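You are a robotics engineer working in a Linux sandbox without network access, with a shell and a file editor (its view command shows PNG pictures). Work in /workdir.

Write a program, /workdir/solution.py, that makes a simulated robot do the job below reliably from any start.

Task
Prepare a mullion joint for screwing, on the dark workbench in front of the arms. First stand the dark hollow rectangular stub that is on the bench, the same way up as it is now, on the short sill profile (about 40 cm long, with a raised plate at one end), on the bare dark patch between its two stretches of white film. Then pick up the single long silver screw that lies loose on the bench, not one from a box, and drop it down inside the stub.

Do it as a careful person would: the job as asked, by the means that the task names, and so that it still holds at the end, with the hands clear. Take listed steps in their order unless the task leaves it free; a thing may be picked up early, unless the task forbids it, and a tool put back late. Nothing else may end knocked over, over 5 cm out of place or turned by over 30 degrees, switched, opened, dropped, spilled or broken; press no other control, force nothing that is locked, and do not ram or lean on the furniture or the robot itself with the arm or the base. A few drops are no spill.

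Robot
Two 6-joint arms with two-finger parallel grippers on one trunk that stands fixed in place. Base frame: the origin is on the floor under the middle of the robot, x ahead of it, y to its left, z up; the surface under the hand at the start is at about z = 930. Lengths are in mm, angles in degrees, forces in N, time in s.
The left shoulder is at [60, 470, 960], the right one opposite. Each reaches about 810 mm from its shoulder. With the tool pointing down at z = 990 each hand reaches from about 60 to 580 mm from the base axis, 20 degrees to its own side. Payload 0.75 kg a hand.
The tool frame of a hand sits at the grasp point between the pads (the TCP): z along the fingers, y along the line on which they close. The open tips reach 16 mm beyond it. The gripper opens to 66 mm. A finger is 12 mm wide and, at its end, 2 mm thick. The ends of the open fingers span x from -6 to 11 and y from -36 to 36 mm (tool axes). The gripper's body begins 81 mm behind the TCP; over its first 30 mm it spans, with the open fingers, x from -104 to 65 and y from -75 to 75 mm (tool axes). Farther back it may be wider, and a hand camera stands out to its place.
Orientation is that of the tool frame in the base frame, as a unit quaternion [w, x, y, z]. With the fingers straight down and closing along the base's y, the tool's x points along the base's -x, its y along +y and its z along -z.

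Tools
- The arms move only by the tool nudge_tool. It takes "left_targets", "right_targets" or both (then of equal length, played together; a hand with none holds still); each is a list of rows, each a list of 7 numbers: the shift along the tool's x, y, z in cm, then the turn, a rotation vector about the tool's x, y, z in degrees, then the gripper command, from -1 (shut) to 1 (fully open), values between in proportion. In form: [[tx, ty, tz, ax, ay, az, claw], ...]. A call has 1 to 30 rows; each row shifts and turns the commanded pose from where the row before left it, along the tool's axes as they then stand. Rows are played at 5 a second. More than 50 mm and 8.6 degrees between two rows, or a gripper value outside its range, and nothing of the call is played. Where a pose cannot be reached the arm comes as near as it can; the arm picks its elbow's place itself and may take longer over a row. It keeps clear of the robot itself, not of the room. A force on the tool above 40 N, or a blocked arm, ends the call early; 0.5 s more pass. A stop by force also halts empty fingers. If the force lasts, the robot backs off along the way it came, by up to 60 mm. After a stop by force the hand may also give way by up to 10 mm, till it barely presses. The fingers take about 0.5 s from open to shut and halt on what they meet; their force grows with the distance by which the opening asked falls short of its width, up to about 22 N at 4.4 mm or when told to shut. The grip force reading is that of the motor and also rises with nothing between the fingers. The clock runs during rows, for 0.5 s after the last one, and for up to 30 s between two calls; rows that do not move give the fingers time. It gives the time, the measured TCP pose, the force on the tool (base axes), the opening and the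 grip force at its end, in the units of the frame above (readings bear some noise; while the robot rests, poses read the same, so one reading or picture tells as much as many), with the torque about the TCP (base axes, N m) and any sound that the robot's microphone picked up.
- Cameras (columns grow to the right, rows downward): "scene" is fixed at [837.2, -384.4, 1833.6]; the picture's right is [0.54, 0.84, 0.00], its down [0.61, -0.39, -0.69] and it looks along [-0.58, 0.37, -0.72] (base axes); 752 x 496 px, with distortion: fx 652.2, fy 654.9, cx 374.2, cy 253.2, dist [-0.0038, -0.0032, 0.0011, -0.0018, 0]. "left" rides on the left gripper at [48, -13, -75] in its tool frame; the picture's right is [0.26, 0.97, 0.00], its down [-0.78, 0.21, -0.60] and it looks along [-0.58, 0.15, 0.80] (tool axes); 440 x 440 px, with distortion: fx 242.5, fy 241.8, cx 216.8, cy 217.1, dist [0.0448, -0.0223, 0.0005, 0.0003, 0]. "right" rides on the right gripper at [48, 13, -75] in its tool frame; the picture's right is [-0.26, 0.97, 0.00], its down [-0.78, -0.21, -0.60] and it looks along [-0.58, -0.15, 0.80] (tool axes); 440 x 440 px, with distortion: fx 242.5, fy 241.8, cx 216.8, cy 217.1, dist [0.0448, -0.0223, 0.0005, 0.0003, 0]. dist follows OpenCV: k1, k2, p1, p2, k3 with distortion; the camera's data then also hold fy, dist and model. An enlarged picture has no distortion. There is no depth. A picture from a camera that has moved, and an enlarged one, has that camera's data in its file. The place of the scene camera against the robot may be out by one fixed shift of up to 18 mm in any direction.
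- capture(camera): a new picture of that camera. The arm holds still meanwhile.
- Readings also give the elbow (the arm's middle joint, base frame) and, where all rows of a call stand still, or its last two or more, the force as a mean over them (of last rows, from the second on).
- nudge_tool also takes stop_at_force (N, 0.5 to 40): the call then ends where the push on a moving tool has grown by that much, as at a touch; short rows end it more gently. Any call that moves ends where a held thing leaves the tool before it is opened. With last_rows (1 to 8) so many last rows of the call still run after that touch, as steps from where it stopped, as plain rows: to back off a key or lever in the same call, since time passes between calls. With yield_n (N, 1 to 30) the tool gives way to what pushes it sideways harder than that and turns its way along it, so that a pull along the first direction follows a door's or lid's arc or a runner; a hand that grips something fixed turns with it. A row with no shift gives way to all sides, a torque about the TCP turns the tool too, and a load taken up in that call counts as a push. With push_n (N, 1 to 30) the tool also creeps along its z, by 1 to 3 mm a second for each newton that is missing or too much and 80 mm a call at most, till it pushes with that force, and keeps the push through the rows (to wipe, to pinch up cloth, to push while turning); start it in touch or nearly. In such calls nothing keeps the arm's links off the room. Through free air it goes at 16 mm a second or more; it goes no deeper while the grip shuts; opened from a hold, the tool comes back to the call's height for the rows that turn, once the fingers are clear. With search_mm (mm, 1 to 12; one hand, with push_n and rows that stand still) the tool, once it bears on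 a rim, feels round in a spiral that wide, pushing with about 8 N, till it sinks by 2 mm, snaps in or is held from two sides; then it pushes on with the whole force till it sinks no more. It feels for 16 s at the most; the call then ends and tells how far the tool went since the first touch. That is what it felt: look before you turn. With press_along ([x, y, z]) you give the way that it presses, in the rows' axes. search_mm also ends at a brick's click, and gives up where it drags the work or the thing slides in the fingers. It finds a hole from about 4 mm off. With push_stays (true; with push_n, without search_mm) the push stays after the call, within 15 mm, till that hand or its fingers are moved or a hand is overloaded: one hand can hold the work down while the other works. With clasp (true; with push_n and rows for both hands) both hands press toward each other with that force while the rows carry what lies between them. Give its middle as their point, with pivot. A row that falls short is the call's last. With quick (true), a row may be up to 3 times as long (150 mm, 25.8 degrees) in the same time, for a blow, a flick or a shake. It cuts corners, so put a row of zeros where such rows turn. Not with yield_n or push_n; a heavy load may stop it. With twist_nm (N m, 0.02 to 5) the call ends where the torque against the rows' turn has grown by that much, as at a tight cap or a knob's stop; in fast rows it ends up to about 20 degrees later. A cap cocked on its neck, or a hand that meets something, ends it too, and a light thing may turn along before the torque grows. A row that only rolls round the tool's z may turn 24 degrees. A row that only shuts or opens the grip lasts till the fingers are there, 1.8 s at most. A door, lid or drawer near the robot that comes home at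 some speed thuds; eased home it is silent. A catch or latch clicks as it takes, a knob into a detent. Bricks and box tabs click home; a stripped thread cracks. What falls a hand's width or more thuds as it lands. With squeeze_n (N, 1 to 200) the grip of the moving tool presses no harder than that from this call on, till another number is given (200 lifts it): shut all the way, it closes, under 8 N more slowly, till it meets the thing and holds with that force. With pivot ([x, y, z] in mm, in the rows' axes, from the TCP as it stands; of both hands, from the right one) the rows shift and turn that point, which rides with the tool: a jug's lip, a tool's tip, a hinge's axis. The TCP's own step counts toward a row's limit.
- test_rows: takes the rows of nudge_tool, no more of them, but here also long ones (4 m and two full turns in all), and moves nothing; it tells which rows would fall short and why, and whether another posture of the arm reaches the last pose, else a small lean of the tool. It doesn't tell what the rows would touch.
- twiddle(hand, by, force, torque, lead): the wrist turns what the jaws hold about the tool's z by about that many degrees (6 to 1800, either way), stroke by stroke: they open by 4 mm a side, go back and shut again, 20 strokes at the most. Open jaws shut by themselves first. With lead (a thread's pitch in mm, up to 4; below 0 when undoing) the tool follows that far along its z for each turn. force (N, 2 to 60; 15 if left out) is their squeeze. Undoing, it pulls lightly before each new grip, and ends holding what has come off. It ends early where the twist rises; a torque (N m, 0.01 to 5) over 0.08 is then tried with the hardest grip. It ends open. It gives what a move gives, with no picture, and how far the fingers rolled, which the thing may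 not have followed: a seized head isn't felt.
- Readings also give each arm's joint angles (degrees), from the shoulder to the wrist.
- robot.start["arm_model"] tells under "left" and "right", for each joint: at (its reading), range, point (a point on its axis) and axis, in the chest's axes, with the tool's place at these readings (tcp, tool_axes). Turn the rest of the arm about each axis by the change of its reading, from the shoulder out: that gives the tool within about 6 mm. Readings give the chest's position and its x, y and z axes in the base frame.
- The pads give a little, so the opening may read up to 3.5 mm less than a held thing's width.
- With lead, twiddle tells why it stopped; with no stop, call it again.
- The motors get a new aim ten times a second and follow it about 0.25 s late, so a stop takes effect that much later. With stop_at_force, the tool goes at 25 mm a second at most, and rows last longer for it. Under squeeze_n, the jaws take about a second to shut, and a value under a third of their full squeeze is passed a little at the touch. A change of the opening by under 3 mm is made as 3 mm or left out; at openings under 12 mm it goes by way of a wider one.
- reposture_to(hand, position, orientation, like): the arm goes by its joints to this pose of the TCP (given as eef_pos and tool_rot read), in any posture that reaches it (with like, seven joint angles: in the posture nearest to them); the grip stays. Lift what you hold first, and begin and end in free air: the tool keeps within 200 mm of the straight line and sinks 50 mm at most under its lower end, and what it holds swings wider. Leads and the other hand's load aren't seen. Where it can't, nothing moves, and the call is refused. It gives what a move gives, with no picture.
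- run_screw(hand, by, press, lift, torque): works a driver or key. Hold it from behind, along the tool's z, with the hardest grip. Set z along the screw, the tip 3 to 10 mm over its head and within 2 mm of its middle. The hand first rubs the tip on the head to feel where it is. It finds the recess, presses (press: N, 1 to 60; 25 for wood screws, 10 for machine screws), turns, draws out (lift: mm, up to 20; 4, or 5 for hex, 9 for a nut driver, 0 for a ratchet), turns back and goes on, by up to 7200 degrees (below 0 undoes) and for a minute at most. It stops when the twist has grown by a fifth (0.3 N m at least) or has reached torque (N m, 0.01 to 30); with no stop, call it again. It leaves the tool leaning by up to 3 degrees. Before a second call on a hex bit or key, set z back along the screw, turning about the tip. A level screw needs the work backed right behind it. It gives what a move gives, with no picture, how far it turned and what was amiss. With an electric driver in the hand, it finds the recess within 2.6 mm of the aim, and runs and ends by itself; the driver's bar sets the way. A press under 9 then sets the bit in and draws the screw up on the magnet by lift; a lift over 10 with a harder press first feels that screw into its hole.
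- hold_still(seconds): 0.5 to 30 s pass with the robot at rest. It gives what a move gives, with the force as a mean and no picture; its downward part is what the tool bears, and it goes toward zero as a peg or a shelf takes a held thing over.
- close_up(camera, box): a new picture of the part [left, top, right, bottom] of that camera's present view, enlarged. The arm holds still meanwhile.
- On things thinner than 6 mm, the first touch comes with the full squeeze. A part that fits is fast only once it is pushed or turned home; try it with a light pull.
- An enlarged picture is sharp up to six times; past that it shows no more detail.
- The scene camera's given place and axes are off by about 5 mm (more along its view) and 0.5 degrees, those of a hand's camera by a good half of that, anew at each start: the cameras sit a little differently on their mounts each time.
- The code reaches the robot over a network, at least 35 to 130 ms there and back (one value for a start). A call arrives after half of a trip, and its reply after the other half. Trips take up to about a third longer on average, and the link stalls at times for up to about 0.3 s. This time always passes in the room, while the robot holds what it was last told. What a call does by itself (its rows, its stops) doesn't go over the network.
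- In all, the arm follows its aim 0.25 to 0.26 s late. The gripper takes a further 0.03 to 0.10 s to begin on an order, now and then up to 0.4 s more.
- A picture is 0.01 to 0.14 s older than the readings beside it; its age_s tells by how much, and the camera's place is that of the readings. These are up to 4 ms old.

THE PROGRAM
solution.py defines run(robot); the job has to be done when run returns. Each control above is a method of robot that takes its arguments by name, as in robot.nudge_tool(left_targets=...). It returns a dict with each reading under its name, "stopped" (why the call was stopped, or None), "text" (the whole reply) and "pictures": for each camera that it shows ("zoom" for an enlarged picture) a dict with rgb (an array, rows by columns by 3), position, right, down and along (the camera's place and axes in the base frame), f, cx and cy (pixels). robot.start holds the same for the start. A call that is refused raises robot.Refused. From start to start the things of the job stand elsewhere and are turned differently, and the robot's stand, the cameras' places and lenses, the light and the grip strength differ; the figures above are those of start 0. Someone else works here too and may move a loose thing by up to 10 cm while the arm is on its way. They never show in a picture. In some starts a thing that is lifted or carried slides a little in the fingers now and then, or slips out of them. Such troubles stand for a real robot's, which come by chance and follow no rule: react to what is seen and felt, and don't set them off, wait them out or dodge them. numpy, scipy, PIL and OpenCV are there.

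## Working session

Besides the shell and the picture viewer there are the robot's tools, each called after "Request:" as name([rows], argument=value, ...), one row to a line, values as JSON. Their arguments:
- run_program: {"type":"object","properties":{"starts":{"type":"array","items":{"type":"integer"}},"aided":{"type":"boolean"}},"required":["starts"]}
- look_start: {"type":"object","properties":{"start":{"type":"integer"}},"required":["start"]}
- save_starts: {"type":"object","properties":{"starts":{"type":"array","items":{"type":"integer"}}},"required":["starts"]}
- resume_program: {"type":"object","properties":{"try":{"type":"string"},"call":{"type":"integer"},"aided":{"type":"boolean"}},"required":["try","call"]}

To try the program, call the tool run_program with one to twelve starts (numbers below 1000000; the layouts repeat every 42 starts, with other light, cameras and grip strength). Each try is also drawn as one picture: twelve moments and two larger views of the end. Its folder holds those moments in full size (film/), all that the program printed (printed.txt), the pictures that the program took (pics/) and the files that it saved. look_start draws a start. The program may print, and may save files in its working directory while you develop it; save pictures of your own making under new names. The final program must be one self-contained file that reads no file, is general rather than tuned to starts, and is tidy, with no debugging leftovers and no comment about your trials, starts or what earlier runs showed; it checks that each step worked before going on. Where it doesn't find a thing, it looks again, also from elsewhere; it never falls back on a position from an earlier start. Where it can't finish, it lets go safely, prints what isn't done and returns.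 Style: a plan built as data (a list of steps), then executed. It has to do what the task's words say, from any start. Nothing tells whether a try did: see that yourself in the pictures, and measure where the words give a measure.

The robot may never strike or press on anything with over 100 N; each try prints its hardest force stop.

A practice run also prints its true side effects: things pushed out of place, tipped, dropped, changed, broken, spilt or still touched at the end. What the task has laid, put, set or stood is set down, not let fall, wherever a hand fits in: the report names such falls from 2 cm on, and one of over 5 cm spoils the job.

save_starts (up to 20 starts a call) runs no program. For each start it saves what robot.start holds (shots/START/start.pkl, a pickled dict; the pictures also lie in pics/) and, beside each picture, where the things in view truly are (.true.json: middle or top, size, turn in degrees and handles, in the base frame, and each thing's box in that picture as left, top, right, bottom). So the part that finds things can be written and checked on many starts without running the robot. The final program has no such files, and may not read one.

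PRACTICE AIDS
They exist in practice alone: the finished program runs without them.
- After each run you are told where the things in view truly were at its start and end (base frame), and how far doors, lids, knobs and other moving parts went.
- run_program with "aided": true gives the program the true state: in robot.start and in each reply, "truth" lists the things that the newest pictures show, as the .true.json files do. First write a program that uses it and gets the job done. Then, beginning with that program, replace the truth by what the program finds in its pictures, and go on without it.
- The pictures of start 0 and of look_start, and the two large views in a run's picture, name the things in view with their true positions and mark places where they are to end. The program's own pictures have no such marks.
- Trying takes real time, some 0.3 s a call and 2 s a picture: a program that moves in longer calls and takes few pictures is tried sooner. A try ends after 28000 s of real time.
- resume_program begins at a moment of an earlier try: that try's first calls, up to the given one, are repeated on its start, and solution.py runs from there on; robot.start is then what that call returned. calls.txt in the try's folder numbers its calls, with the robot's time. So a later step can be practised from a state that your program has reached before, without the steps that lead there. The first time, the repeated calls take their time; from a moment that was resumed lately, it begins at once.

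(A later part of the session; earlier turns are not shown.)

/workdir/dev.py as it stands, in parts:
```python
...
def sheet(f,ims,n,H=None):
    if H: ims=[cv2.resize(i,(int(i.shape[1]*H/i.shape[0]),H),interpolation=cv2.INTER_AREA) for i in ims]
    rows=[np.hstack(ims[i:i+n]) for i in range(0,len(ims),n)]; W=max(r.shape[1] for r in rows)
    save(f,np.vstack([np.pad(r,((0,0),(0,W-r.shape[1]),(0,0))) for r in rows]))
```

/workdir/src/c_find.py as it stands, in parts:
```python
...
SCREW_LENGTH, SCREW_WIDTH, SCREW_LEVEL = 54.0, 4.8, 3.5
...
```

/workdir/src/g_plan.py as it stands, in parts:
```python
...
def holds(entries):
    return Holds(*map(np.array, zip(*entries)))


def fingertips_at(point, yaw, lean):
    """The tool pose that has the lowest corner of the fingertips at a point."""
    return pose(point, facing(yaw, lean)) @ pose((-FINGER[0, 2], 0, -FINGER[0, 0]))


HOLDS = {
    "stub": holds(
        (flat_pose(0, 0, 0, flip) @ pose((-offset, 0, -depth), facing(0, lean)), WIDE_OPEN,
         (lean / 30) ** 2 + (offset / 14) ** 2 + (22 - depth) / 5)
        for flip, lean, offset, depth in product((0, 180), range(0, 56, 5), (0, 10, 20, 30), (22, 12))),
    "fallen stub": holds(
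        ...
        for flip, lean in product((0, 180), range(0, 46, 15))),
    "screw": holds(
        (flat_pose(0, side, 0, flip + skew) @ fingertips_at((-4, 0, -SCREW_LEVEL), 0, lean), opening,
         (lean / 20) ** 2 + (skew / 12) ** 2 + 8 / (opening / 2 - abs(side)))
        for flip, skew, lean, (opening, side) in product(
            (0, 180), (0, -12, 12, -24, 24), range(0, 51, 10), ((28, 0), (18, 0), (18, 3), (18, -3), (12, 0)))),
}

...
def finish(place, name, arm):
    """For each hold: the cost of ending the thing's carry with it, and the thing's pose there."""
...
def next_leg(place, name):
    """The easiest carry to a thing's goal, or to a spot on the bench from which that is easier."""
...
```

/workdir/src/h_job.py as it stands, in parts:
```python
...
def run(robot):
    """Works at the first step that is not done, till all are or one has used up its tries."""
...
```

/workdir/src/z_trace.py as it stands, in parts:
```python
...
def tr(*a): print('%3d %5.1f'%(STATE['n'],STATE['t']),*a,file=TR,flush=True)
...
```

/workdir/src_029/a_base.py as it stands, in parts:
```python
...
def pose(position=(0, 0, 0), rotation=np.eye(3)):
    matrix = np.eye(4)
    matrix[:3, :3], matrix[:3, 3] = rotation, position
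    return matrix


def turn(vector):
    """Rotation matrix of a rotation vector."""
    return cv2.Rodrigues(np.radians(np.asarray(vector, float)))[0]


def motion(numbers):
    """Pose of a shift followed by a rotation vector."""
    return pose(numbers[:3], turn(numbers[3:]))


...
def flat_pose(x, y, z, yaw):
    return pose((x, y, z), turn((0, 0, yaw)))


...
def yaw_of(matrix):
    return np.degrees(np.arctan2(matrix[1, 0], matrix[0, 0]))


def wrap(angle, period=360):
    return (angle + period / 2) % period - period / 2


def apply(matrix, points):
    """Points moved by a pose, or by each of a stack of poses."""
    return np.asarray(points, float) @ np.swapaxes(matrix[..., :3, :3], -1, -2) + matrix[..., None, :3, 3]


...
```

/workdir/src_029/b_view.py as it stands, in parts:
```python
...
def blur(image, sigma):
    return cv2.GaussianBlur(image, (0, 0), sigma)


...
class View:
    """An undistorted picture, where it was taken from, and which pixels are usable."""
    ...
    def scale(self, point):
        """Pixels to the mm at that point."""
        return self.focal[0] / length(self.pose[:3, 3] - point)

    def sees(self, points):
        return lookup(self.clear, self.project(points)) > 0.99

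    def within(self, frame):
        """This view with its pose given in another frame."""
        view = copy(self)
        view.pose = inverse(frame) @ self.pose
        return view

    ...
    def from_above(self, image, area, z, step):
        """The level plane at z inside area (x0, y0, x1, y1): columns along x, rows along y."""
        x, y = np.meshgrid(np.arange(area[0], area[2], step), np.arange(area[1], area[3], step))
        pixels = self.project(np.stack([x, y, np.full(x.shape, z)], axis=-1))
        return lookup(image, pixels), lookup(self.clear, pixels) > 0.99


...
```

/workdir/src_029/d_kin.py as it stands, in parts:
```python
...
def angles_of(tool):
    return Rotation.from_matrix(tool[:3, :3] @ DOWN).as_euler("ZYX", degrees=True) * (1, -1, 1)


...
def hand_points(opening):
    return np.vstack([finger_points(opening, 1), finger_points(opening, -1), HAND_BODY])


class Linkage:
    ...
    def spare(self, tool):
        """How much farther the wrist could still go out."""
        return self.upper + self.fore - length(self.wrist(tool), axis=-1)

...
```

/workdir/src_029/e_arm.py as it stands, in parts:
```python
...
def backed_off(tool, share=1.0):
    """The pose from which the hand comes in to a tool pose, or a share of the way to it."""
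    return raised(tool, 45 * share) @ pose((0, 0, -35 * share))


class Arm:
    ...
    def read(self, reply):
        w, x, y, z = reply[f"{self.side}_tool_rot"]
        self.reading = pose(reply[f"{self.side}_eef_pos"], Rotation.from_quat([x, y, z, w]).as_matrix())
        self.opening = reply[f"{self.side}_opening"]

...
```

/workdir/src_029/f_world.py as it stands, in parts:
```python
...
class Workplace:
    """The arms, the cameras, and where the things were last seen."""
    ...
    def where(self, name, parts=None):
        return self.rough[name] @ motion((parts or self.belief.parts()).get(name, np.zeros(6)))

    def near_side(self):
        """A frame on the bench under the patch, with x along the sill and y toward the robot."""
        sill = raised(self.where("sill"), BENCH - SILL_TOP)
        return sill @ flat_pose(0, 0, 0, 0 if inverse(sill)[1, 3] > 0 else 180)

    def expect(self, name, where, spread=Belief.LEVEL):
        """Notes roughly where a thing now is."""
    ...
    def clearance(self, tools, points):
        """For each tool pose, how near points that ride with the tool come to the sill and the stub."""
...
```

```bash
cd /workdir && grep -h INSIDE runs/030_*/trace.txt | cut -c12- | tr '\n' ';'; echo; grep -v 'sight\|record\|truth  stub' runs/030_start171/trace.txt | awk '$1>=40 && $1<=96' | cut -c1-165
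```

```text
 INSIDE True clear 0.84 n 66; INSIDE True clear 0.85 n 144; INSIDE False clear 0.00 n 0; INSIDE True clear 0.61 n 146; INSIDE False clear 0.16 n 5; INSIDE True clear 0.63 n 113; INSIDE False clear 0.21 n 15; INSIDE True clear 0.69 n 157; INSIDE True clear 0.23 n 85; INSIDE False clear 0.00 n 0; INSIDE True clear 0.62 n 207; INSIDE True clear 0.15 n 40; INSIDE True clear 0.19 n 46;
 41  72.1     moved l 43 [461.8 -3.6 1017.9 | -0.3 40.0 0.6] err [-1.3 -2.3 -1. ] op 66.0 F [ 2. -5.  7.]
 41  72.1 CONFIRM screw
 42  72.1       truth screw [490.0, 0.0, 934.0] 25.0 tilt 0
 43  72.1       truth screw [490.0, 0.0, 934.0] 25.0 tilt 0
 43  72.1   CHECK_SILL True
 44  72.1     screws left [('0.72', '[-211.7 111.7 3.5 y113.3]')]
 44  72.1     near [('0.72', '[495.8 1.1 933.5 y-156.6]')]
 44  72.1   leg screw left cost 19.4 [8.4 -3.8 13.6 | 156.0 40.0 0.0] 28 None
 45  74.6     grip 28 -> 28.1 [463.2 -2.9 1016.6 | 0.1 40.4 0.6]
 46  76.8     moved l 8 [468.1 0.2 1002.5 | -0.3 39.9 -0.3] err [-1.6 -1.1  1.5] op 28.1 F [-0. -4.  6.]
 47  78.3     moved l 4 [469.5 0.1 1000.1 | -1.0 40.4 0.1] err [-0.2 -1.3 -0.9] op 28.1 F [ 2. -5.  5.]
 48  80.9     moved l 10 [484.8 4.5 962.3 | -0.4 40.3 0.1] err [-0.2  0.9  1.2] op 28.1 F [-1. -2.  5.]
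 49  81.8     moved l 1 [485.8 4.2 959.7 | -0.2 39.9 -0.2] err [0.4 1.1 1.4] op 28.1 F [-1. -2.  6.]
 50  82.6     moved l 1 [486.0 3.3 953.7 | -0.4 39.8 0.1] err [ 0.2  0.9 -0.7] op 28.1 F [-6.  7.  2.]
 51  83.5     moved l 1 [486.3 2.4 950.1 | -0.3 39.8 -0.1] err [ 0.1  0.7 -0.3] op 28.1 F [ 1. -3.  4.]
 52  84.3     moved l 1 [486.9 1.8 949.5 | -0.4 40.0 -0.2] err [0.2 0.7 3.1] op 27.9 F [-4.  4.  7.]
 53  85.1     moved l 1 [487.2 0.8 949.5 | -0.3 40.4 -0.5] err [0.1 0.5 7.2] op 28.4 F [ 0. -5. 11.]
 54  86.0     moved l 1 [487.9 -0.0 949.5 | -0.5 40.8 -0.5] err [ 0.3  0.3 11.2] op 28.6 F [-1. -5. 13.]
 55  86.8     moved l 1 [487.8 0.2 949.5 | -0.6 40.8 -0.4] err [ 1.2 -1.   2. ] op 28.2 F [-7. 10.  3.]
 55  86.8   touched at 2.4
 56  87.8     grip 0 -> 0.0 [487.7 0.0 954.1 | -0.0 40.9 -0.8]
 56  87.8 RECOVER
 56  87.8 LET_GO
 57  88.9     grip 12.0 -> 12.2 [486.9 0.7 952.3 | -0.5 40.4 -0.5]
 58  92.5     moved l 14 [465.9 1.9 1025.9 | -0.1 40.6 -0.8] err [1.7 0.7 1.9] op 12.1 F [ 0. -1. -8.]
 59  94.0     grip 66.0 -> 65.6 [464.9 1.7 1028.1 | -0.2 40.4 -1.0]
 62 110.0     moved l 70 [296.7 471.3 1166.8 | 0.1 -0.1 -1.2] err [-3.5  1.3 -3.2] op 65.6 F [12. -1.  8.]
 63 116.5     moved r 29 [398.4 -79.1 1079.3 | 49.5 24.3 -0.5] err [-1.8  2.2 -4.8] op 66.0 F [16. 17.  9.]
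 64 116.5       truth screw [490.0, 1.0, 934.0] 26.0 tilt 30
 65 116.5     screws right [('0.72', '[-199.8 137.1 3.5 y118.3]')]
 65 116.5     near [('0.72', '[469.7 12.3 933.5 y-151.7]')]
 65 116.5 PICK_UP screw
 65 116.5   leg screw right cost 25.0 [6.2 -0.0 14.3 | 180.0 30.0 0.0] 28 [-200.0 205.0 -41.5 y180.0]
 65 116.5 SURVEY
 66 123.4     moved r 25 [448.8 10.4 1167.8 | 52.2 59.6 -1.3] err [ 1.2 -1.1 -2.2] op 66.0 F [15. 18.  9.]
 67 123.4       truth screw [490.0, 1.0, 934.0] 26.0 tilt 30
 69 133.1     moved r 39 [538.0 -92.6 1082.4 | 37.5 39.9 0.5] err [1.9 1.1 0.1] op 66.0 F [24. 17.  9.]
 70 133.1       truth screw [490.0, 1.0, 934.0] 26.0 tilt 30
 71 135.9     moved r 8 [466.9 34.4 1100.5 | 51.9 59.5 -0.6] err [ 0.8 -1.9 -4.5] op 66.0 F [5. 4. 8.]
 72 135.9       truth screw [490.0, 1.0, 934.0] 26.0 tilt 30
 74 146.1     moved r 41 [448.4 3.5 1014.6 | 28.8 29.5 -0.3] err [-0.4  2.5 -8.5] op 66.0 F [5. 9. 7.]
 74 146.1 CONFIRM screw
 75 146.1       truth screw [490.0, 1.0, 934.0] 26.0 tilt 30
 76 146.1       truth screw [490.0, 1.0, 934.0] 26.0 tilt 30
 76 146.1   CHECK_SILL True
 77 146.1     screws right []
 77 146.1     near []
 78 146.1     screws right []
 78 146.1     near []
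 78 146.1 RECOVER
 78 146.1 LET_GO
 78 146.1     grip 66.0 -> 66.0 [448.4 3.5 1014.6 | 28.8 29.5 -0.3]
 79 151.1     moved r 15 [433.4 -5.3 1089.2 | 29.0 29.7 -0.1] err [ 0.2 -0.6 -0.9] op 66.0 F [4. 6. 9.]
 79 151.1     grip 66.0 -> 66.0 [433.4 -5.3 1089.2 | 29.0 29.7 -0.1]
 82 165.6     moved r 61 [297.3 -469.1 1179.4 | 0.2 1.4 0.5] err [-2.9  0.9  9.4] op 66.0 F [11.  1. 10.]
 83 165.6       truth screw [490.0, 1.0, 934.0] 26.0 tilt 30
 84 165.6     screws scene [('0.84', '[-205.7 105.6 3.5 y116.6]'), ('0.83', '[-205.9 106.1 3.5 y116.3]'), ('0.83', '[-206.2 106.8 3.5 y116.4]')]
 84 165.6     near [('0.84', '[501.2 6.4 933.5 y-153.5]'), ('0.83', '[500.8 6.2 933.5 y-153.7]'), ('0.83', '[500.0 6.0 933.5 y-153.6]')]
 85 165.6     screws scene [('0.30', '[-108.3 228.0 3.5 y170.2]')]
 85 165.6     near []
 86 165.6     screws scene []
 86 165.6     near []
 86 165.6 PICK_UP screw
 86 165.6   leg screw right cost 27.7 [9.2 -0.0 13.6 | 180.0 40.0 0.0] 28 [-150.0 205.0 -41.5 y180.0]
 86 165.6 SURVEY
 89 182.5     moved r 66 [471.6 -8.5 1015.0 | 27.1 39.3 -1.1] err [-1.3 -0.7 -4. ] op 66.0 F [4. 5. 7.]
 89 182.5 CONFIRM screw
 90 182.5       truth screw [490.0, 1.0, 934.0] 26.0 tilt 30
 91 182.5       truth screw [490.0, 1.0, 934.0] 26.0 tilt 30
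 91 182.5   CHECK_SILL True
 92 182.5     screws right [('0.32', '[-207.0 126.4 3.5 y115.6]')]
 92 182.5     near []
 93 182.5     screws right [('0.25', '[-206.1 124.5 3.5 y115.0]')]
 93 182.5     near []
 93 182.5 RECOVER
 93 182.5 LET_GO
 93 182.5     grip 66.0 -> 66.0 [471.6 -8.5 1015.0 | 27.1 39.3 -1.1]
 94 186.6     moved r 11 [452.9 -18.5 1085.7 | 27.2 39.4 -1.5] err [ 1.3 -0.5 -1.4] op 66.0 F [ -1.  -2. -11.]
 94 186.6     grip 66.0 -> 66.0 [452.9 -18.5 1085.7 | 27.2 39.4 -1.5]
 95 188.6     moved r 7 [399.2 -79.6 1087.2 | 49.0 25.7 -0.3] err [-0.4  2.3  3.1] op 66.0 F [13. 16.  5.]
 96 188.6       truth screw [490.0, 1.0, 934.0] 26.0 tilt 30
```

View /workdir/runs/030_start171/sights1.png

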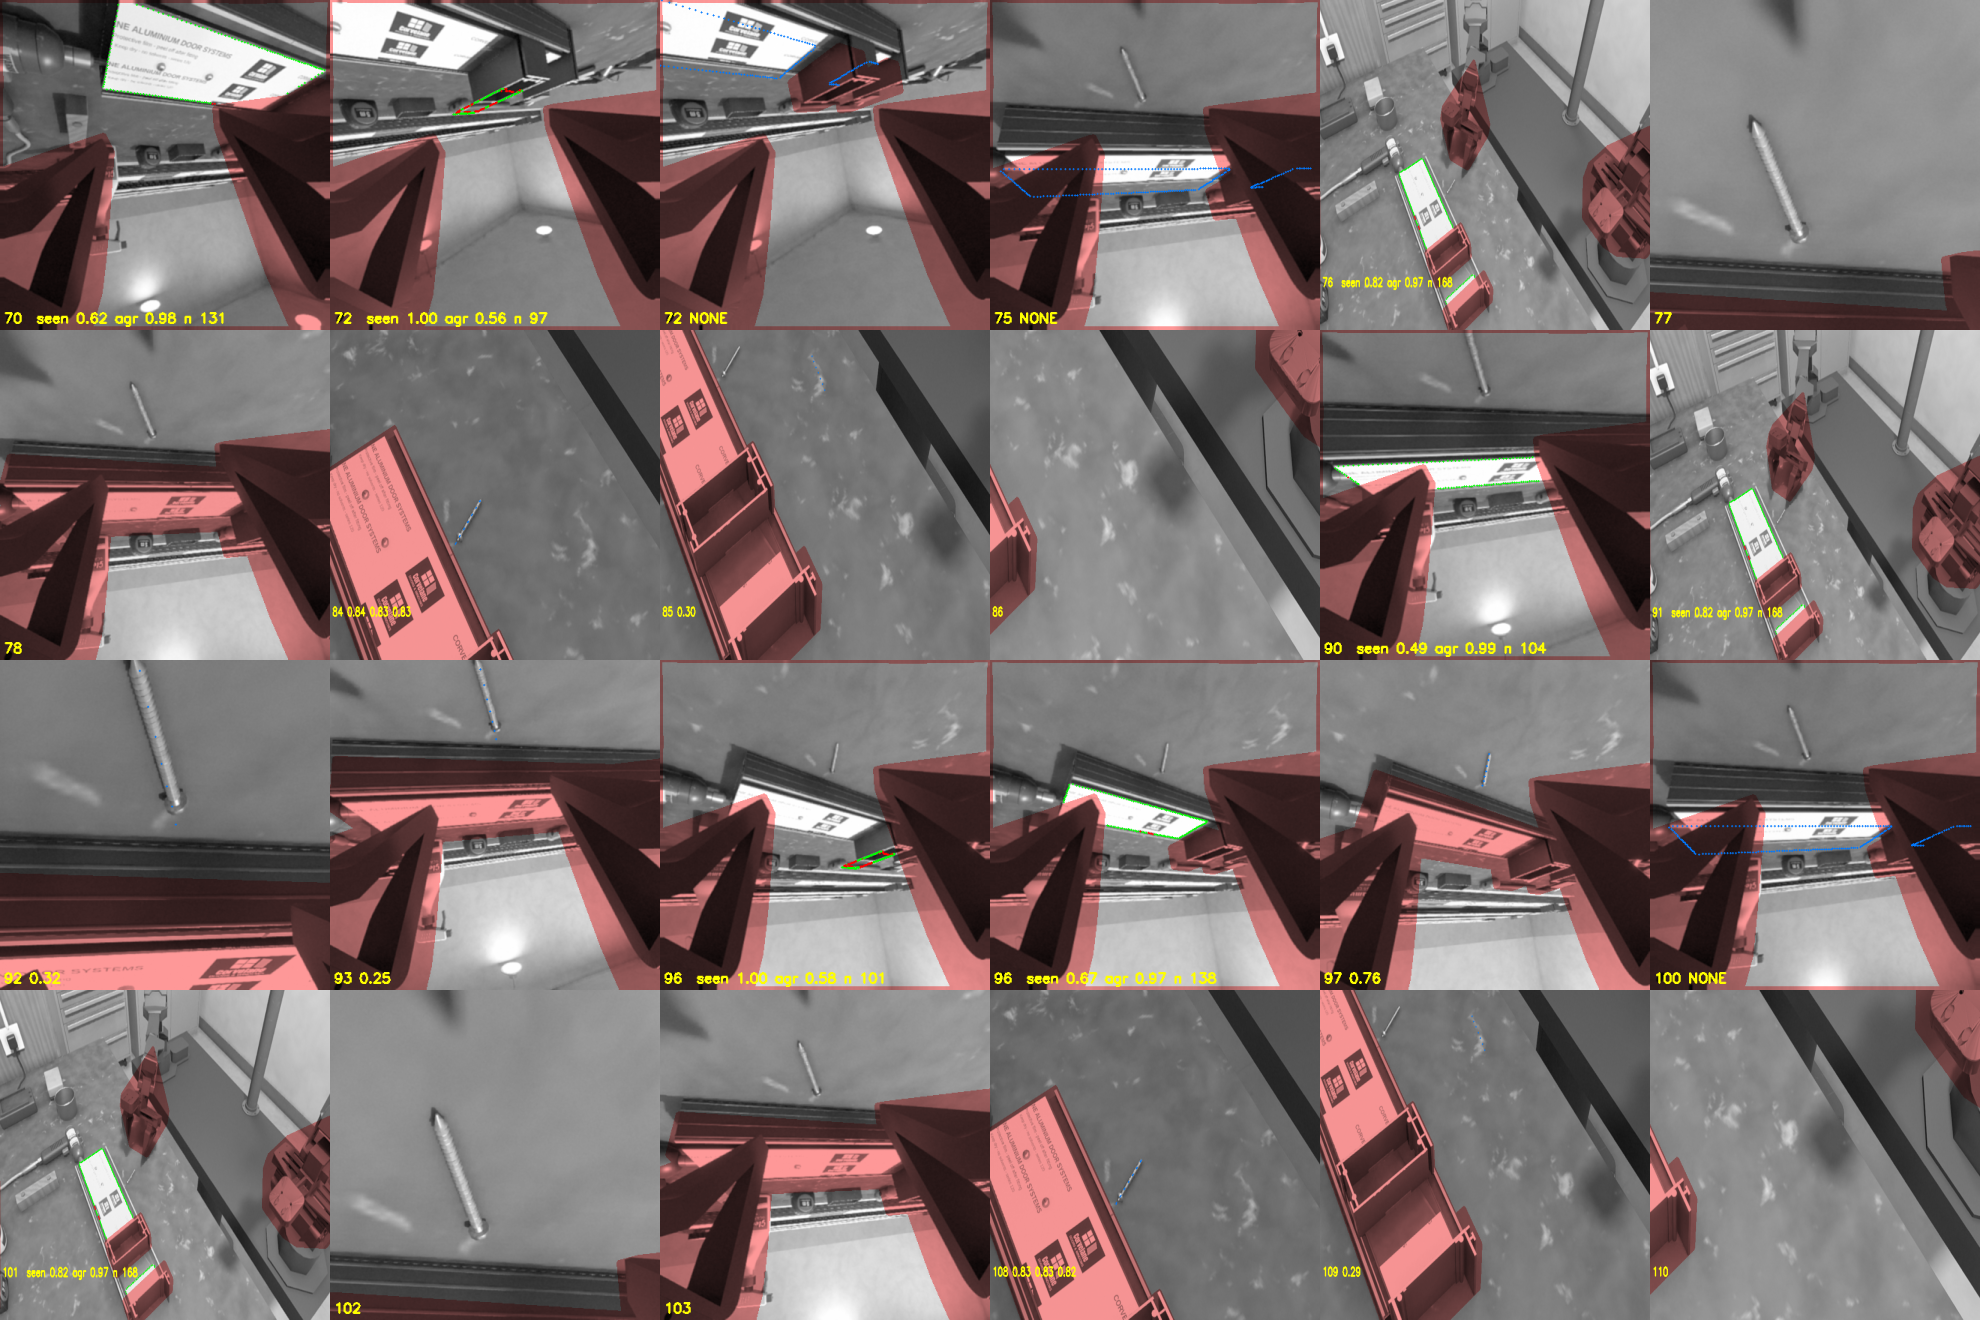

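```bash
cd /workdir && grep  'screws \|near \|leg screw' runs/030_start171/trace.txt | awk '$1>96 || $1<41' | cut -c1-150; grep -v 'sight\|record\|truth  stub' runs/030_start207/trace.txt | grep -B22 -A4 RECOVER | cut -c1-150
```

```text
  4   7.1     screws scene [('0.84', '[-207.0 106.1 3.5 y114.1]'), ('0.84', '[-206.9 105.5 3.5 y114.2]'), ('0.83', '[-207.4 107.1 3.5 y114.0]')]
  4   7.1     near [('0.84', '[494.9 -1.1 933.5 y-155.6]'), ('0.84', '[495.5 -1.0 933.5 y-155.5]'), ('0.83', '[493.9 -1.5 933.5 y-155.7]')]
  5   7.1     screws scene [('0.18', '[-150.7 169.3 3.5 y159.5]'), ('0.16', '[-148.0 168.3 3.5 y159.5]'), ('0.03', '[-128.8 161.2 3.5 y159.8]')]
  5   7.1     near []
  6   7.1     screws scene []
  6   7.1     near []
 39  60.9   leg screw left cost 21.0 [8.4 -3.8 13.6 | 156.0 40.0 0.0] 28 None
 97 188.6     screws right [('0.76', '[-201.3 137.9 3.5 y118.9]')]
 97 188.6     near [('0.76', '[469.0 10.9 933.5 y-151.2]')]
 97 188.6   leg screw right cost 24.9 [6.2 -0.0 14.3 | 180.0 30.0 0.0] 28 [-200.0 205.0 -41.5 y180.0]
102 199.0     screws right []
102 199.0     near []
103 199.0     screws right []
103 199.0     near []
108 217.4     screws scene [('0.83', '[-205.8 105.5 3.5 y116.3]'), ('0.83', '[-206.0 106.0 3.5 y116.1]'), ('0.82', '[-206.4 106.9 3.5 y116.1]')]
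108 217.4     near [('0.83', '[501.5 6.5 933.5 y-153.7]'), ('0.83', '[501.0 6.3 933.5 y-153.9]'), ('0.82', '[500.1 5.9 933.5 y-153.9]')]
109 217.4     screws scene [('0.29', '[-108.4 228.1 3.5 y170.3]')]
109 217.4     near []
110 217.4     screws scene []
110 217.4     near []
110 217.4   leg screw right cost 27.7 [9.2 -0.0 13.6 | 180.0 40.0 0.0] 28 [-150.0 205.0 -41.5 y180.0]
115 232.7     screws right [('0.17', '[-206.2 124.6 3.5 y115.2]')]
115 232.7     near []
116 232.7     screws right [('0.14', '[-205.3 122.4 3.5 y114.6]')]
116 232.7     near []
120 239.0     screws right [('0.73', '[-201.2 137.9 3.5 y118.3]')]
120 239.0     near [('0.73', '[469.1 11.1 933.5 y-151.7]')]
120 239.0   leg screw right cost 25.0 [6.2 -0.0 14.3 | 180.0 30.0 0.0] 28 [-200.0 205.0 -41.5 y180.0]
125 249.6     screws right []
125 249.6     near []
126 249.6     screws right []
126 249.6     near []
131 268.2     screws scene [('0.83', '[-205.7 105.3 3.5 y116.4]'), ('0.83', '[-205.9 106.0 3.5 y116.1]'), ('0.82', '[-206.4 107.0 3.5 y116.1]')]
131 268.2     near [('0.83', '[501.8 6.6 933.5 y-153.6]'), ('0.83', '[501.1 6.4 933.5 y-153.9]'), ('0.82', '[500.1 5.9 933.5 y-153.9]')]
132 268.2     screws scene [('0.32', '[-107.9 228.0 3.5 y169.8]')]
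132 268.2     near []
133 268.2     screws scene []
133 268.2     near []
133 268.2   leg screw right cost 27.7 [9.2 -0.0 13.6 | 180.0 40.0 0.0] 28 [-150.0 205.0 -41.5 y180.0]
139 285.2     screws right [('0.15', '[-206.1 124.1 3.5 y115.0]')]
139 285.2     near []
140 285.2     screws right [('0.11', '[-205.2 122.0 3.5 y114.5]'), ('-0.10', '[-284.1 87.9 3.5 y6.4]')]
140 285.2     near []
 93 175.1       truth screw [548.0, -171.0, 934.0] 112.0 tilt 0
 95 183.8     moved r 35 [543.9 -202.5 1021.3 | 84.7 30.1 0.1] err [-1.5  3.3 -1.8] op 66.0 F [26.  9.  5.]
 95 183.8 CONFIRM screw
 96 183.8       truth screw [548.0, -171.0, 934.0] 112.0 tilt 0
 97 183.8     screws right [('0.97', '[-232.1 104.9 3.5 y20.5]'), ('0.97', '[-232.1 105.0 3.5 y20.5]')]
 97 183.8     near [('0.97', '[545.2 -182.1 933.5 y109.2]'), ('0.97', '[545.2 -182.0 933.5 y109.1]')]
 97 183.8   leg screw right cost 36.8 [-5.7 2.5 14.3 | -24.0 30.0 -0.0] 18 [-100.0 205.0 -41.5 y30.0]
 98 186.3     grip 18 -> 18.2 [542.4 -203.5 1021.8 | 84.5 30.3 0.2]
 99 187.5     moved r 2 [544.3 -202.9 1002.7 | 85.0 30.0 0.5] err [ 0.7 -1.6 -1.6] op 18.2 F [4. 2. 5.]
100 188.2     moved r 1 [544.4 -204.2 1004.5 | 84.7 29.8 -0.0] err [ 0.8 -2.9  0.3] op 18.2 F [23.  7.  3.]
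101 189.0     moved r 1 [544.7 -202.1 1004.6 | 85.4 29.9 -0.5] err [ 1.1 -0.8  0.3] op 18.2 F [-5. -3.  2.]
102 191.0     moved r 7 [544.4 -188.1 962.5 | 85.2 30.2 0.1] err [-0.3  0.2  0.7] op 18.2 F [4. 1. 7.]
103 191.7     moved r 1 [544.4 -187.8 959.0 | 85.2 30.3 0.2] err [-0.3  0.5  0.5] op 18.2 F [4. 1. 6.]
104 192.5     moved r 1 [544.6 -187.5 954.9 | 85.3 30.2 0.1] err [-0.   0.7  0.4] op 18.2 F [4. 1. 7.]
105 193.2     moved r 1 [545.0 -187.2 950.7 | 85.4 30.2 0.1] err [0.3 1.  0.3] op 18.2 F [4. 1. 7.]
106 194.0     moved r 1 [544.9 -187.1 947.1 | 85.4 30.2 0.1] err [0.2 1.2 0.6] op 18.2 F [4. 1. 8.]
107 194.8     moved r 1 [545.2 -187.0 946.1 | 85.3 30.5 0.0] err [0.5 1.2 3.7] op 17.7 F [ 2. -2. 10.]
108 195.6     moved r 1 [545.3 -186.9 946.1 | 85.3 30.5 0.0] err [0.6 1.3 7.7] op 17.4 F [ 1. -4. 14.]
109 196.4     moved r 1 [546.1 -186.7 946.2 | 85.4 30.7 0.0] err [ 1.4  1.6 11.7] op 17.4 F [ 9. -0. 19.]
110 197.1     moved r 1 [545.7 -186.9 946.4 | 85.2 30.7 0.1] err [1.  1.4 2.2] op 17.9 F [-8. -5.  5.]
110 197.1   touched at -1.6
111 198.1     grip 0 -> 0.0 [546.5 -186.7 951.0 | 85.6 30.9 -0.7]
111 198.1 RECOVER
111 198.1 LET_GO
112 199.0     grip 12.0 -> 11.7 [546.2 -187.2 946.2 | 85.3 30.6 -0.2]
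113 202.0     moved r 12 [542.4 -199.6 1021.0 | 85.7 30.6 -0.2] err [-2.3  5.4 -0.3] op 12.0 F [ -1.   1. -10.]
114 203.2     grip 66.0 -> 66.0 [542.5 -199.7 1022.8 | 85.9 30.7 -0.3]
```

```bash
cd /workdir && cp -r src src_030 && cat > replay.py <<'E'
import sys,glob,pickle,os
d=sys.argv[1]; src={'018':'src_018','024':'src_024','029':'src_029','030':'src_030'}[d[5:8]]
exec(''.join(open(f).read() for f in sorted(glob.glob(src+'/[a-h]_*.py'))))
L=pickle.load(open(d+'/log.pkl','rb')); S={'n':0}; OUT=[]
class Stop(BaseException): pass
class R:
    start=L[0][2]
    class Refused(Exception): pass
    def __getattr__(s,k):
        def g(**kw):
            S['n']+=1
            if S['n']>=len(L) or L[S['n']][0]!=k: raise Stop
            r=L[S['n']][2]
            for t in r.get('truth') or []:
                if t['name']=='long screw': S['truth']=t
            return r
        return g
_si=screws_in; _sn=Workplace.screws_near
def sn(self,view,point,radius):
    S['frame']=self.near_side(); S['radius']=radius; S['prior']=self.where('screw') if 'screw' in self.known else None
    return _sn(self,view,point,radius)
def si(view,area,z):
    r=_si(view,area,z)
    OUT.append(dict(run=d[5:],n=S['n'],cam=view.camera,pose=view.pose,focal=view.focal,centre=view.centre,gray=view.gray.astype(np.float16),clear=view.clear.astype(np.uint8),area=area,frame=S['frame'],radius=S['radius'],prior=S['prior'],truth=S.get('truth'),old=r))
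    return r
screws_in=si; Workplace.screws_near=sn
print=lambda *a,**k:None
try: run(R())
except Stop: sys.stdout.write('diverged %s %d/%d\n'%(d,S['n'],len(L)))
os.makedirs('sd',exist_ok=True); pickle.dump(OUT,open('sd/%s.pkl'%d[5:],'wb'))
E
nproc; ls -d runs/018_* runs/024_* runs/029_* runs/030_* | OMP_NUM_THREADS=1 xargs -P 4 -n 1 python replay.py; ls sd | wc -l; du -sh sd
```

```text
2
46
212M	sd
```

```bash
cd /workdir && cat > t43.py <<'E'
import glob,re
from collections import defaultdict
G=defaultdict(list)
for d in sorted(glob.glob('runs/0[123]*_start*')):
    if int(d[5:8])<15: continue
    try: tr=open(d+'/trace.txt').read().splitlines()
    except Exception: continue
    leg=None
    for i,l in enumerate(tr):
        m=re.search(r'leg screw (\w+) cost \S+ \[(\S+) (\S+) (\S+) \| (\S+) (\S+) \S+\] (\S+)',l)
        if m: leg=m
        if 'leg stub' in l or 'leg fallen' in l: leg=None
        m=re.search(r'grip 0 -> (\S+) \[\S+ \S+ (\S+)',l)
        if m and leg:
            z0=float(re.search(r'\[\S+ \S+ (\S+)',tr[i-2])[1]); sk=abs((float(leg[5])+90)%180-90)
            G[round(sk),round(abs(float(leg[6])))].append((float(m[1]),round(float(m[2])-z0,1),d[-3:])); leg=None
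for k in sorted(G):
    v=G[k]; print(k,len(v),'miss',[x for x in v if x[0]<0.8],'rise>1.2',[x[:2] for x in v if x[0]>=0.8 and x[1]>1.2])
E
python t43.py
```

```text
(0, 0) 2 miss [] rise>1.2 []
(0, 10) 15 miss [] rise>1.2 []
(0, 20) 28 miss [] rise>1.2 []
(0, 30) 14 miss [] rise>1.2 []
(0, 40) 5 miss [] rise>1.2 []
(12, 20) 3 miss [] rise>1.2 []
(12, 30) 11 miss [] rise>1.2 []
(12, 40) 9 miss [] rise>1.2 []
(12, 50) 7 miss [] rise>1.2 []
(24, 30) 2 miss [(0.0, 4.6, '207')] rise>1.2 [(3.7, 1.4)]
(24, 40) 3 miss [(0.0, 3.2, 't30'), (0.0, 4.8, 't87'), (0.0, 4.6, '171')] rise>1.2 []
(24, 50) 4 miss [(0.0, -0.3, 't30')] rise>1.2 [(2.7, 2.0)]
```

```bash
cd /workdir && ls shots | wc -l && cat > t44.py <<'E'
exec(open('dev.py').read())
import sys
L=pickle.load(open('runs/029_start179/log.pkl','rb'))
class R: start=L[0][2]
p=Workplace(R)
lay={}
for d in glob.glob('shots/*'):
    T={}
    for f in glob.glob(d+'/*.true.json')+glob.glob(d+'/pics/*.true.json'):
        t=json.load(open(f)); t=t if isinstance(t,list) else t.get('things',t)
        T.update({x['name']:x for x in t})
    if 'long screw' in T and 'sill profile top' in T: lay[int(d.split('/')[1])%42]=(T['sill profile top']['top'],T['long screw'])
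for d in glob.glob('runs/0[123]*_start*/log.pkl'):
    k=int(d.split('start')[1].split('/')[0])%42
    if k not in lay:
        T={}
        for _,_,r in pickle.load(open(d,'rb')):
            for x in r.get('truth') or []: T.setdefault(x['name'],x)
        if 'long screw' in T and 'sill profile top' in T: lay[k]=(T['sill profile top']['top'],T['long screw'])
pickle.dump(lay,open('lay.pkl','wb')); print(len(lay))
def mk(skews): return holds(
        (flat_pose(0, side, 0, flip + skew) @ fingertips_at((-4, 0, -SCREW_LEVEL), 0, lean), opening,
         (lean / 20) ** 2 + (skew / 12) ** 2 + 8 / (opening / 2 - abs(side)))
        for flip, skew, lean, (opening, side) in product((0, 180), skews, range(0, 51, 10), ((28, 0), (18, 0), (18, 3), (18, -3), (12, 0))))
for k,(z,s) in sorted(lay.items()):
    p.expect('sill',flat_pose(z[0],z[1]+21,975,90)); p.known.discard('stub')
    best=min(((c.min(),a.side,e[c.argmin()]) for a in p.arms.values() for c,e in [finish(p,'stub',a)]),key=lambda e:e[0])
    p.expect('stub',p.where('sill')@best[2]); p.expect('screw',flat_pose(*s['centre'][:2],933.5,s['yaw']))
    o=[]
    for sk in ((0,-12,12,-24,24),(0,-12,12),(0,-12,12,-17,17)):
        HOLDS['screw']=mk(sk); p.known.add('screw')
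        try: g=next_leg(p,'screw'); an=angles_of(g.hold); o.append('%s %.1f sk%3.0f ln%2.0f op%d %s'%(g.arm.side[0],g.cost,wrap(an[0],180),an[1],g.opening,'-' if g.end is None else 'D'))
        except Setback: o.append('NONE')
    if o[0]!=o[1]: print(k,z[:2],s['centre'][:2],s['yaw'],' | '.join(o))
E
python t44.py
```

```text
60
42
3 [600.0, 190.0] [490.0, 0.0] 25.0 l 20.7 sk-24 ln40 op28 - | r 26.1 sk  0 ln30 op28 D | l 21.8 sk-17 ln50 op28 -
38 [600.0, 90.0] [457.0, -122.0] 76.0 l 25.5 sk 24 ln50 op28 - | r 27.2 sk  0 ln20 op28 D | l 25.9 sk 17 ln50 op18 -
39 [650.0, 40.0] [548.0, -171.0] 112.0 r 38.1 sk-24 ln30 op18 D | NONE | r 39.6 sk-17 ln30 op18 D
```

```bash
cd /workdir && cat > sd.py <<'E'
exec(open('dev.py').read())
def load():
    for f in sorted(glob.glob('sd/*.pkl')):
        for e in pickle.load(open(f,'rb')):
            v=View.__new__(View); v.camera=e['cam']; v.pose=e['pose']; v.focal=e['focal']; v.centre=e['centre']; v.gray=e['gray'].astype(np.float32); v.clear=e['clear'].astype(np.float32)
            t=e['truth']; e['T']=inverse(e['frame'])@flat_pose(*t['centre'][:2],933.5,t['yaw']) if t else None
            a=e['area']; e['vis']=t is not None and t['centre'][2]<940 and v.sees(apply(e['T'],[(-32,0,0),(0,0,0),(32,0,0)])).all() and a[0]+30<e['T'][0,3]<a[2]-30 and a[1]+20<e['T'][1,3]<a[3]-20
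            yield v,e
def match(e,w): return e['T'] is not None and length(w[:2,3]-e['T'][:2,3])<36 and abs(wrap(yaw_of(w)-yaw_of(e['T']),180))<12
def report(fn):
    P={'scene':[],'hand':[]}; N={'scene':[],'hand':[]}
    for v,e in load():
        r=fn(v,e); k='scene' if e['cam']=='scene' else 'hand'; tag='%s:%d'%(e['run'][-3:].lstrip('t'),e['n'])
        if e['vis']: P[k].append((round(max([s for s,w in r if match(e,w)],default=0),2),tag))
        N[k].append((round(max([s for s,w in r if not match(e,w)],default=0),2),tag))
    for k in P:
        print(k,'pos',len(P[k]),' '.join('%.2f(%s)'%x for x in sorted(P[k])[:18]),'median',np.median([x[0] for x in P[k]]))
        print(k,'neg',len(N[k]),' '.join('%.2f(%s)'%x for x in sorted(N[k])[::-1][:10]))
E
cat > t45.py <<'E'
exec(open('sd.py').read())
report(lambda v,e:e['old'])
E
python t45.py
```

```text
scene pos 39 0.00(164:11) 0.80(116:4) 0.83(171:108) 0.83(171:131) 0.83(221:10) 0.84(171:4) 0.84(171:84) 0.84(179:6) 0.89(105:4) 0.89(106:4) 0.92(111:5) 0.92(90:4) 0.93(165:11) 0.94(143:4) 0.94(161:7) 0.95(163:4) 0.96(146:4) 0.96(202:4) median 0.9599999785423279
scene neg 147 0.73(106:5) 0.66(124:6) 0.63(167:4) 0.57(164:13) 0.56(170:6) 0.54(167:5) 0.44(179:7) 0.43(87:4) 0.40(90:5) 0.40(165:12)
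hand pos 97 0.00(171:102) 0.00(171:103) 0.00(171:125) 0.00(171:126) 0.00(171:77) 0.00(171:78) 0.00(201:60) 0.00(87:52) 0.11(171:140) 0.14(171:116) 0.15(171:139) 0.17(171:115) 0.25(171:93) 0.31(201:59) 0.32(171:92) 0.59(111:57) 0.63(163:50) 0.64(201:68) median 0.9300000071525574
hand neg 97 0.48(115:53) 0.41(108:44) 0.36(169:47) 0.30(165:138) 0.27(197:43) 0.26(201:64) 0.25(138:47) 0.19(137:112) 0.16(161:145) 0.14(203:134)
```

```bash
cd /workdir && cat > t46.py <<'E'
exec(open('dev.py').read())
L=pickle.load(open('runs/029_start179/log.pkl','rb'))
class R: start=L[0][2]
p=Workplace(R); lay=pickle.load(open('lay.pkl','rb'))
for k in (39,33):
  z,s=lay[k]; print(k,z,s['centre'],s['yaw'])
  p.expect('sill',flat_pose(z[0],z[1]+21,975,90)); S=flat_pose(*s['centre'][:2],933.5,s['yaw']); a=p.arms['right']
  for roll in (0,-8,8):
    for skew in (0,-6,-12,-17,-24) if k==39 else (0,12):
      o=[]
      for lean in range(-30,51,10):
        T=S@flat_pose(0,0,0,skew+(0 if k==39 else 180))@pose((0,0,0),turn((roll,0,0)))@fingertips_at((-4,0,-3.5),0,lean)
        o.append('%5.0f/%2.0f'%(a.linkage.spare(backed_off(T)),p.clearance(T[None],hand_points(18))[0]))
      print(roll,'%3d'%skew,*o)
E
python t46.py
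```

```text
39 [650.0, 40.0, 975.0] [548.0, -171.0, 934.0] 112.0
0   0   -43/15   -38/14   -32/11   -26/ 7   -19/ 3   -13/ 0    -7/-6    -1/-10     5/-18
0  -6   -54/15   -46/14   -36/11   -26/ 8   -16/ 5    -5/ 2     5/-4    15/-10    24/-13
0 -12   -65/15   -53/14   -40/12   -26/10   -12/ 7     3/ 3    17/ 0    31/-5    43/-7
0 -17   -74/11   -59/12   -44/13   -27/11    -9/10     9/ 6    27/ 1    43/ 0    59/-5
0 -24   -85/ 4   -67/ 7   -48/10   -27/12    -5/13    18/11    40/ 8    61/ 8    80/ 2
-8   0   -16/23    -9/20    -1/18     6/14    12/ 9    18/ 5    22/-2    25/-6    27/-15
-8  -6   -29/22   -18/20    -6/18     5/15    15/11    25/ 7    34/ 1    41/-5    46/-9
-8 -12   -41/21   -27/20   -12/19     3/17    18/14    32/10    45/ 3    56/-2    65/-2
-8 -17   -51/17   -34/19   -16/20     2/18    20/16    38/13    54/ 8    69/ 5    80/ 1
-8 -24   -64/10   -44/14   -23/17    -0/19    22/20    45/18    66/15    85/13   101/ 2
8   0   -68/ 4   -65/ 7   -61/ 4   -56/ 0   -49/-2   -42/-4   -34/-10   -25/-15   -16/-19
8  -6   -78/ 4   -72/ 7   -64/ 4   -55/ 1   -45/-0   -34/-3   -22/-8   -10/-14     3/-17
8 -12   -88/ 4   -79/ 6   -67/ 5   -55/ 3   -41/ 2   -25/-3   -10/-5     6/-9    22/-15
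8 -17   -95/ 4   -83/ 5   -70/ 5   -54/ 4   -37/ 3   -18/-0     1/-4    19/-5    38/-7
8 -24  -105/-2   -90/ 0   -72/ 2   -52/ 5   -31/ 5    -8/ 4    15/ 3    38/-2    60/-0
33 [650.0, 40.0, 975.0] [549.0, -149.0, 934.0] 148.0
0   0   -82/-15   -69/-9   -54/-2   -38/ 5   -21/13    -5/20    12/27    28/27    42/ 9
0  12  -101/-14   -82/-9   -61/-2   -38/ 7   -14/16    10/24    34/30    57/27    79/ 9
-8   0  -104/-16   -93/-12   -81/-6   -66/-0   -50/ 8   -32/16   -14/24     3/22    21/ 5
-8  12  -121/-15  -104/-10   -85/-4   -63/ 3   -40/12   -15/22    10/30    35/22    59/ 5
8   0   -59/-13   -43/-5   -26/ 2    -9/10     8/16    25/24    40/28    53/22    64/ 5
8  12   -82/-13   -60/-5   -37/ 2   -13/11    12/19    36/26    60/30    81/22    99/ 5
```

```bash
cd /workdir && python - <<'E'
def sub(f,a,b):
    s=open(f).read(); assert s.count(a)==1,(f,a,s.count(a)); open(f,'w').write(s.replace(a,b))
sub('src/g_plan.py','''    "screw": holds(
        (flat_pose(0, side, 0, flip + skew) @ fingertips_at((-4, 0, -SCREW_LEVEL), 0, lean), opening,
         (lean / 20) ** 2 + (skew / 12) ** 2 + 8 / (opening / 2 - abs(side)))
        for flip, skew, lean, (opening, side) in product(
            (0, 180), (0, -12, 12, -24, 24), range(0, 51, 10), ((28, 0), (18, 0), (18, 3), (18, -3), (12, 0)))),
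''','''    # Leaning fingers that come in much askew ride up over the screw as they shut.
    "screw": holds(
        (motion((0, side, 0, roll, 0, 0)) @ flat_pose(0, 0, 0, flip + skew)
         @ fingertips_at((-4, 0, -SCREW_LEVEL), 0, lean), opening,
         (lean / 20) ** 2 + (skew / 9) ** 2 + (roll / 5) ** 2 + 8 / (opening / 2 - abs(side)))
        for flip, skew, lean, (opening, side, roll) in product(
            (0, 180), range(-12, 13, 6), range(0, 51, 10),
            ((28, 0, 0), (18, 0, 0), (18, 3, 0), (18, -3, 0), (18, 0, 8), (18, 0, -8), (12, 0, 0)))),
''')
E
cat > t47.py <<'E'
exec(open('dev.py').read())
L=pickle.load(open('runs/029_start179/log.pkl','rb'))
class R: start=L[0][2]
p=Workplace(R); lay=pickle.load(open('lay.pkl','rb'))
for k,(z,s) in sorted(lay.items()):
    p.expect('sill',flat_pose(z[0],z[1]+21,975,90)); p.known.discard('stub')
    best=min(((c.min(),a.side,e[c.argmin()]) for a in p.arms.values() for c,e in [finish(p,'stub',a)]),key=lambda e:e[0])
    p.expect('stub',p.where('sill')@best[2]); o=[]; cs=[]
    for dx,dy,da in [(0,0,0),(6,0,3),(6,0,-3),(-6,6,0),(-6,-6,0)]:
        p.expect('screw',flat_pose(s['centre'][0]+dx,s['centre'][1]+dy,933.5,s['yaw']+da))
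        try: g=next_leg(p,'screw'); an=angles_of(g.hold); cs.append(g.cost); o.append('%s%.0f %.0f/%.0f/%.0f/%d%s'%(g.arm.side[0],g.cost,wrap(an[0],180),an[1],an[2],g.opening,'' if g.end is None else 'D'))
        except Setback: o.append('NONE'); cs.append(99)
    if max(cs)>24: print(k,z[:2],s['centre'][:2],s['yaw'],' | '.join(o))
E
python t47.py
```

```text
3 [600.0, 190.0] [490.0, 0.0] 25.0 l22 -5/41/-10/18 | r26 0/30/0/28D | l21 -5/41/-10/18 | l21 -5/41/-10/18 | l23 -5/41/-10/18
10 [650.0, 140.0] [515.0, -60.0] -116.0 r30 -6/30/0/28D | r30 -6/30/0/28D | r30 -6/30/0/28D | r30 -6/30/0/28D | r30 -6/30/0/28D
15 [650.0, 140.0] [509.0, -62.0] 88.0 l23 12/50/0/28 | l23 12/50/0/28 | l24 12/50/0/28 | l22 6/50/0/28 | l23 6/50/0/28
18 [600.0, 90.0] [491.0, -96.0] 40.0 r27 0/30/0/28D | r28 0/30/0/28D | r28 0/30/0/28D | r27 0/30/0/28D | r27 0/30/0/28D
20 [600.0, 90.0] [486.0, -105.0] -80.0 l23 12/50/-0/28 | l23 12/50/-0/28 | l25 12/50/-0/18 | l21 6/50/0/28 | l22 6/50/0/28
30 [550.0, 40.0] [461.0, -128.0] -90.0 r23 1/10/-8/18 | r29 -7/31/-9/18 | r27 -1/31/-9/18 | r21 0/10/0/18 | r21 0/10/0/18
31 [600.0, 90.0] [453.0, -96.0] -125.0 r27 0/20/0/28D | r27 0/20/0/28D | r27 0/20/0/28D | r27 0/20/0/28D | r27 0/20/0/28D
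33 [650.0, 40.0] [549.0, -149.0] 148.0 r36 6/40/0/28D | r36 6/40/0/28D | r36 6/40/0/28D | r35 6/40/0/28D | r35 0/40/0/28D
35 [650.0, 40.0] [519.0, -131.0] -81.0 r33 -6/30/0/28D | r34 -6/30/0/28D | r33 -6/30/0/28D | r33 -6/30/0/28D | r33 -6/30/0/28D
38 [600.0, 90.0] [457.0, -122.0] 76.0 r27 0/20/0/28D | r27 0/20/0/28D | r27 0/20/0/28D | l26 12/50/0/18 | r27 0/20/0/28D
39 [650.0, 40.0] [548.0, -171.0] 112.0 r38 -9/21/-8/18D | r42 -9/21/-8/18D | r39 -9/21/-8/18D | r37 -9/21/-8/18D | r37 -3/21/-9/18D
```

```bash
cd /workdir && cat > t48.py <<'E'
exec(open('sd.py').read())
want='171:77 171:92 171:44 171:97 201:59 201:60 87:52 111:57 163:50 164:11 115:53 108:44 106:5 124:6 167:4 162:42'.split()
ims=[]
for v,e in load():
    tag='%s:%d'%(e['run'].split('start')[1],e['n'])
    if tag not in want: continue
    a=e['area']; z=3.5; scale=v.scale(((a[0]+a[2])/2,(a[1]+a[3])/2,z))
    neg=tag in '115:53 108:44 106:5 124:6 167:4'
    c=[w for s,w in e['old'] if not match(e,w)][0] if neg else e['T']
    shade=np.log(np.maximum(v.gray,0)+15); fine=np.abs(blur(shade,max(.3,.3*scale))-blur(shade,max(1,1.5*scale))); ro=blur(fine,max(.5,.8*scale))
    r,cl=v.from_above(ro,a,z,1); med=np.median(r[cl])
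    w=v.within(c); g,cl=w.from_above(v.gray,(-60,-25,60,25),0,.5); r,_=w.from_above(ro,(-60,-25,60,25),0,.5)
    im=np.vstack([255*(np.maximum(g,0)/255)**.7*(.6+.4*cl),np.clip((r-2*med)/.06,0,1)*255]); im=np.ascontiguousarray(np.repeat(im[...,None],3,2)).astype(np.uint8)
    cv2.putText(im,'%s sc%.1f med%.4f'%(tag,scale,med),(2,12),0,.42,(255,255,0)); ims.append(np.pad(im,((2,2),(2,2),(0,0))))
sheet('v/a.png',ims,5)
E
python t48.py
```

```text
(no output)
```

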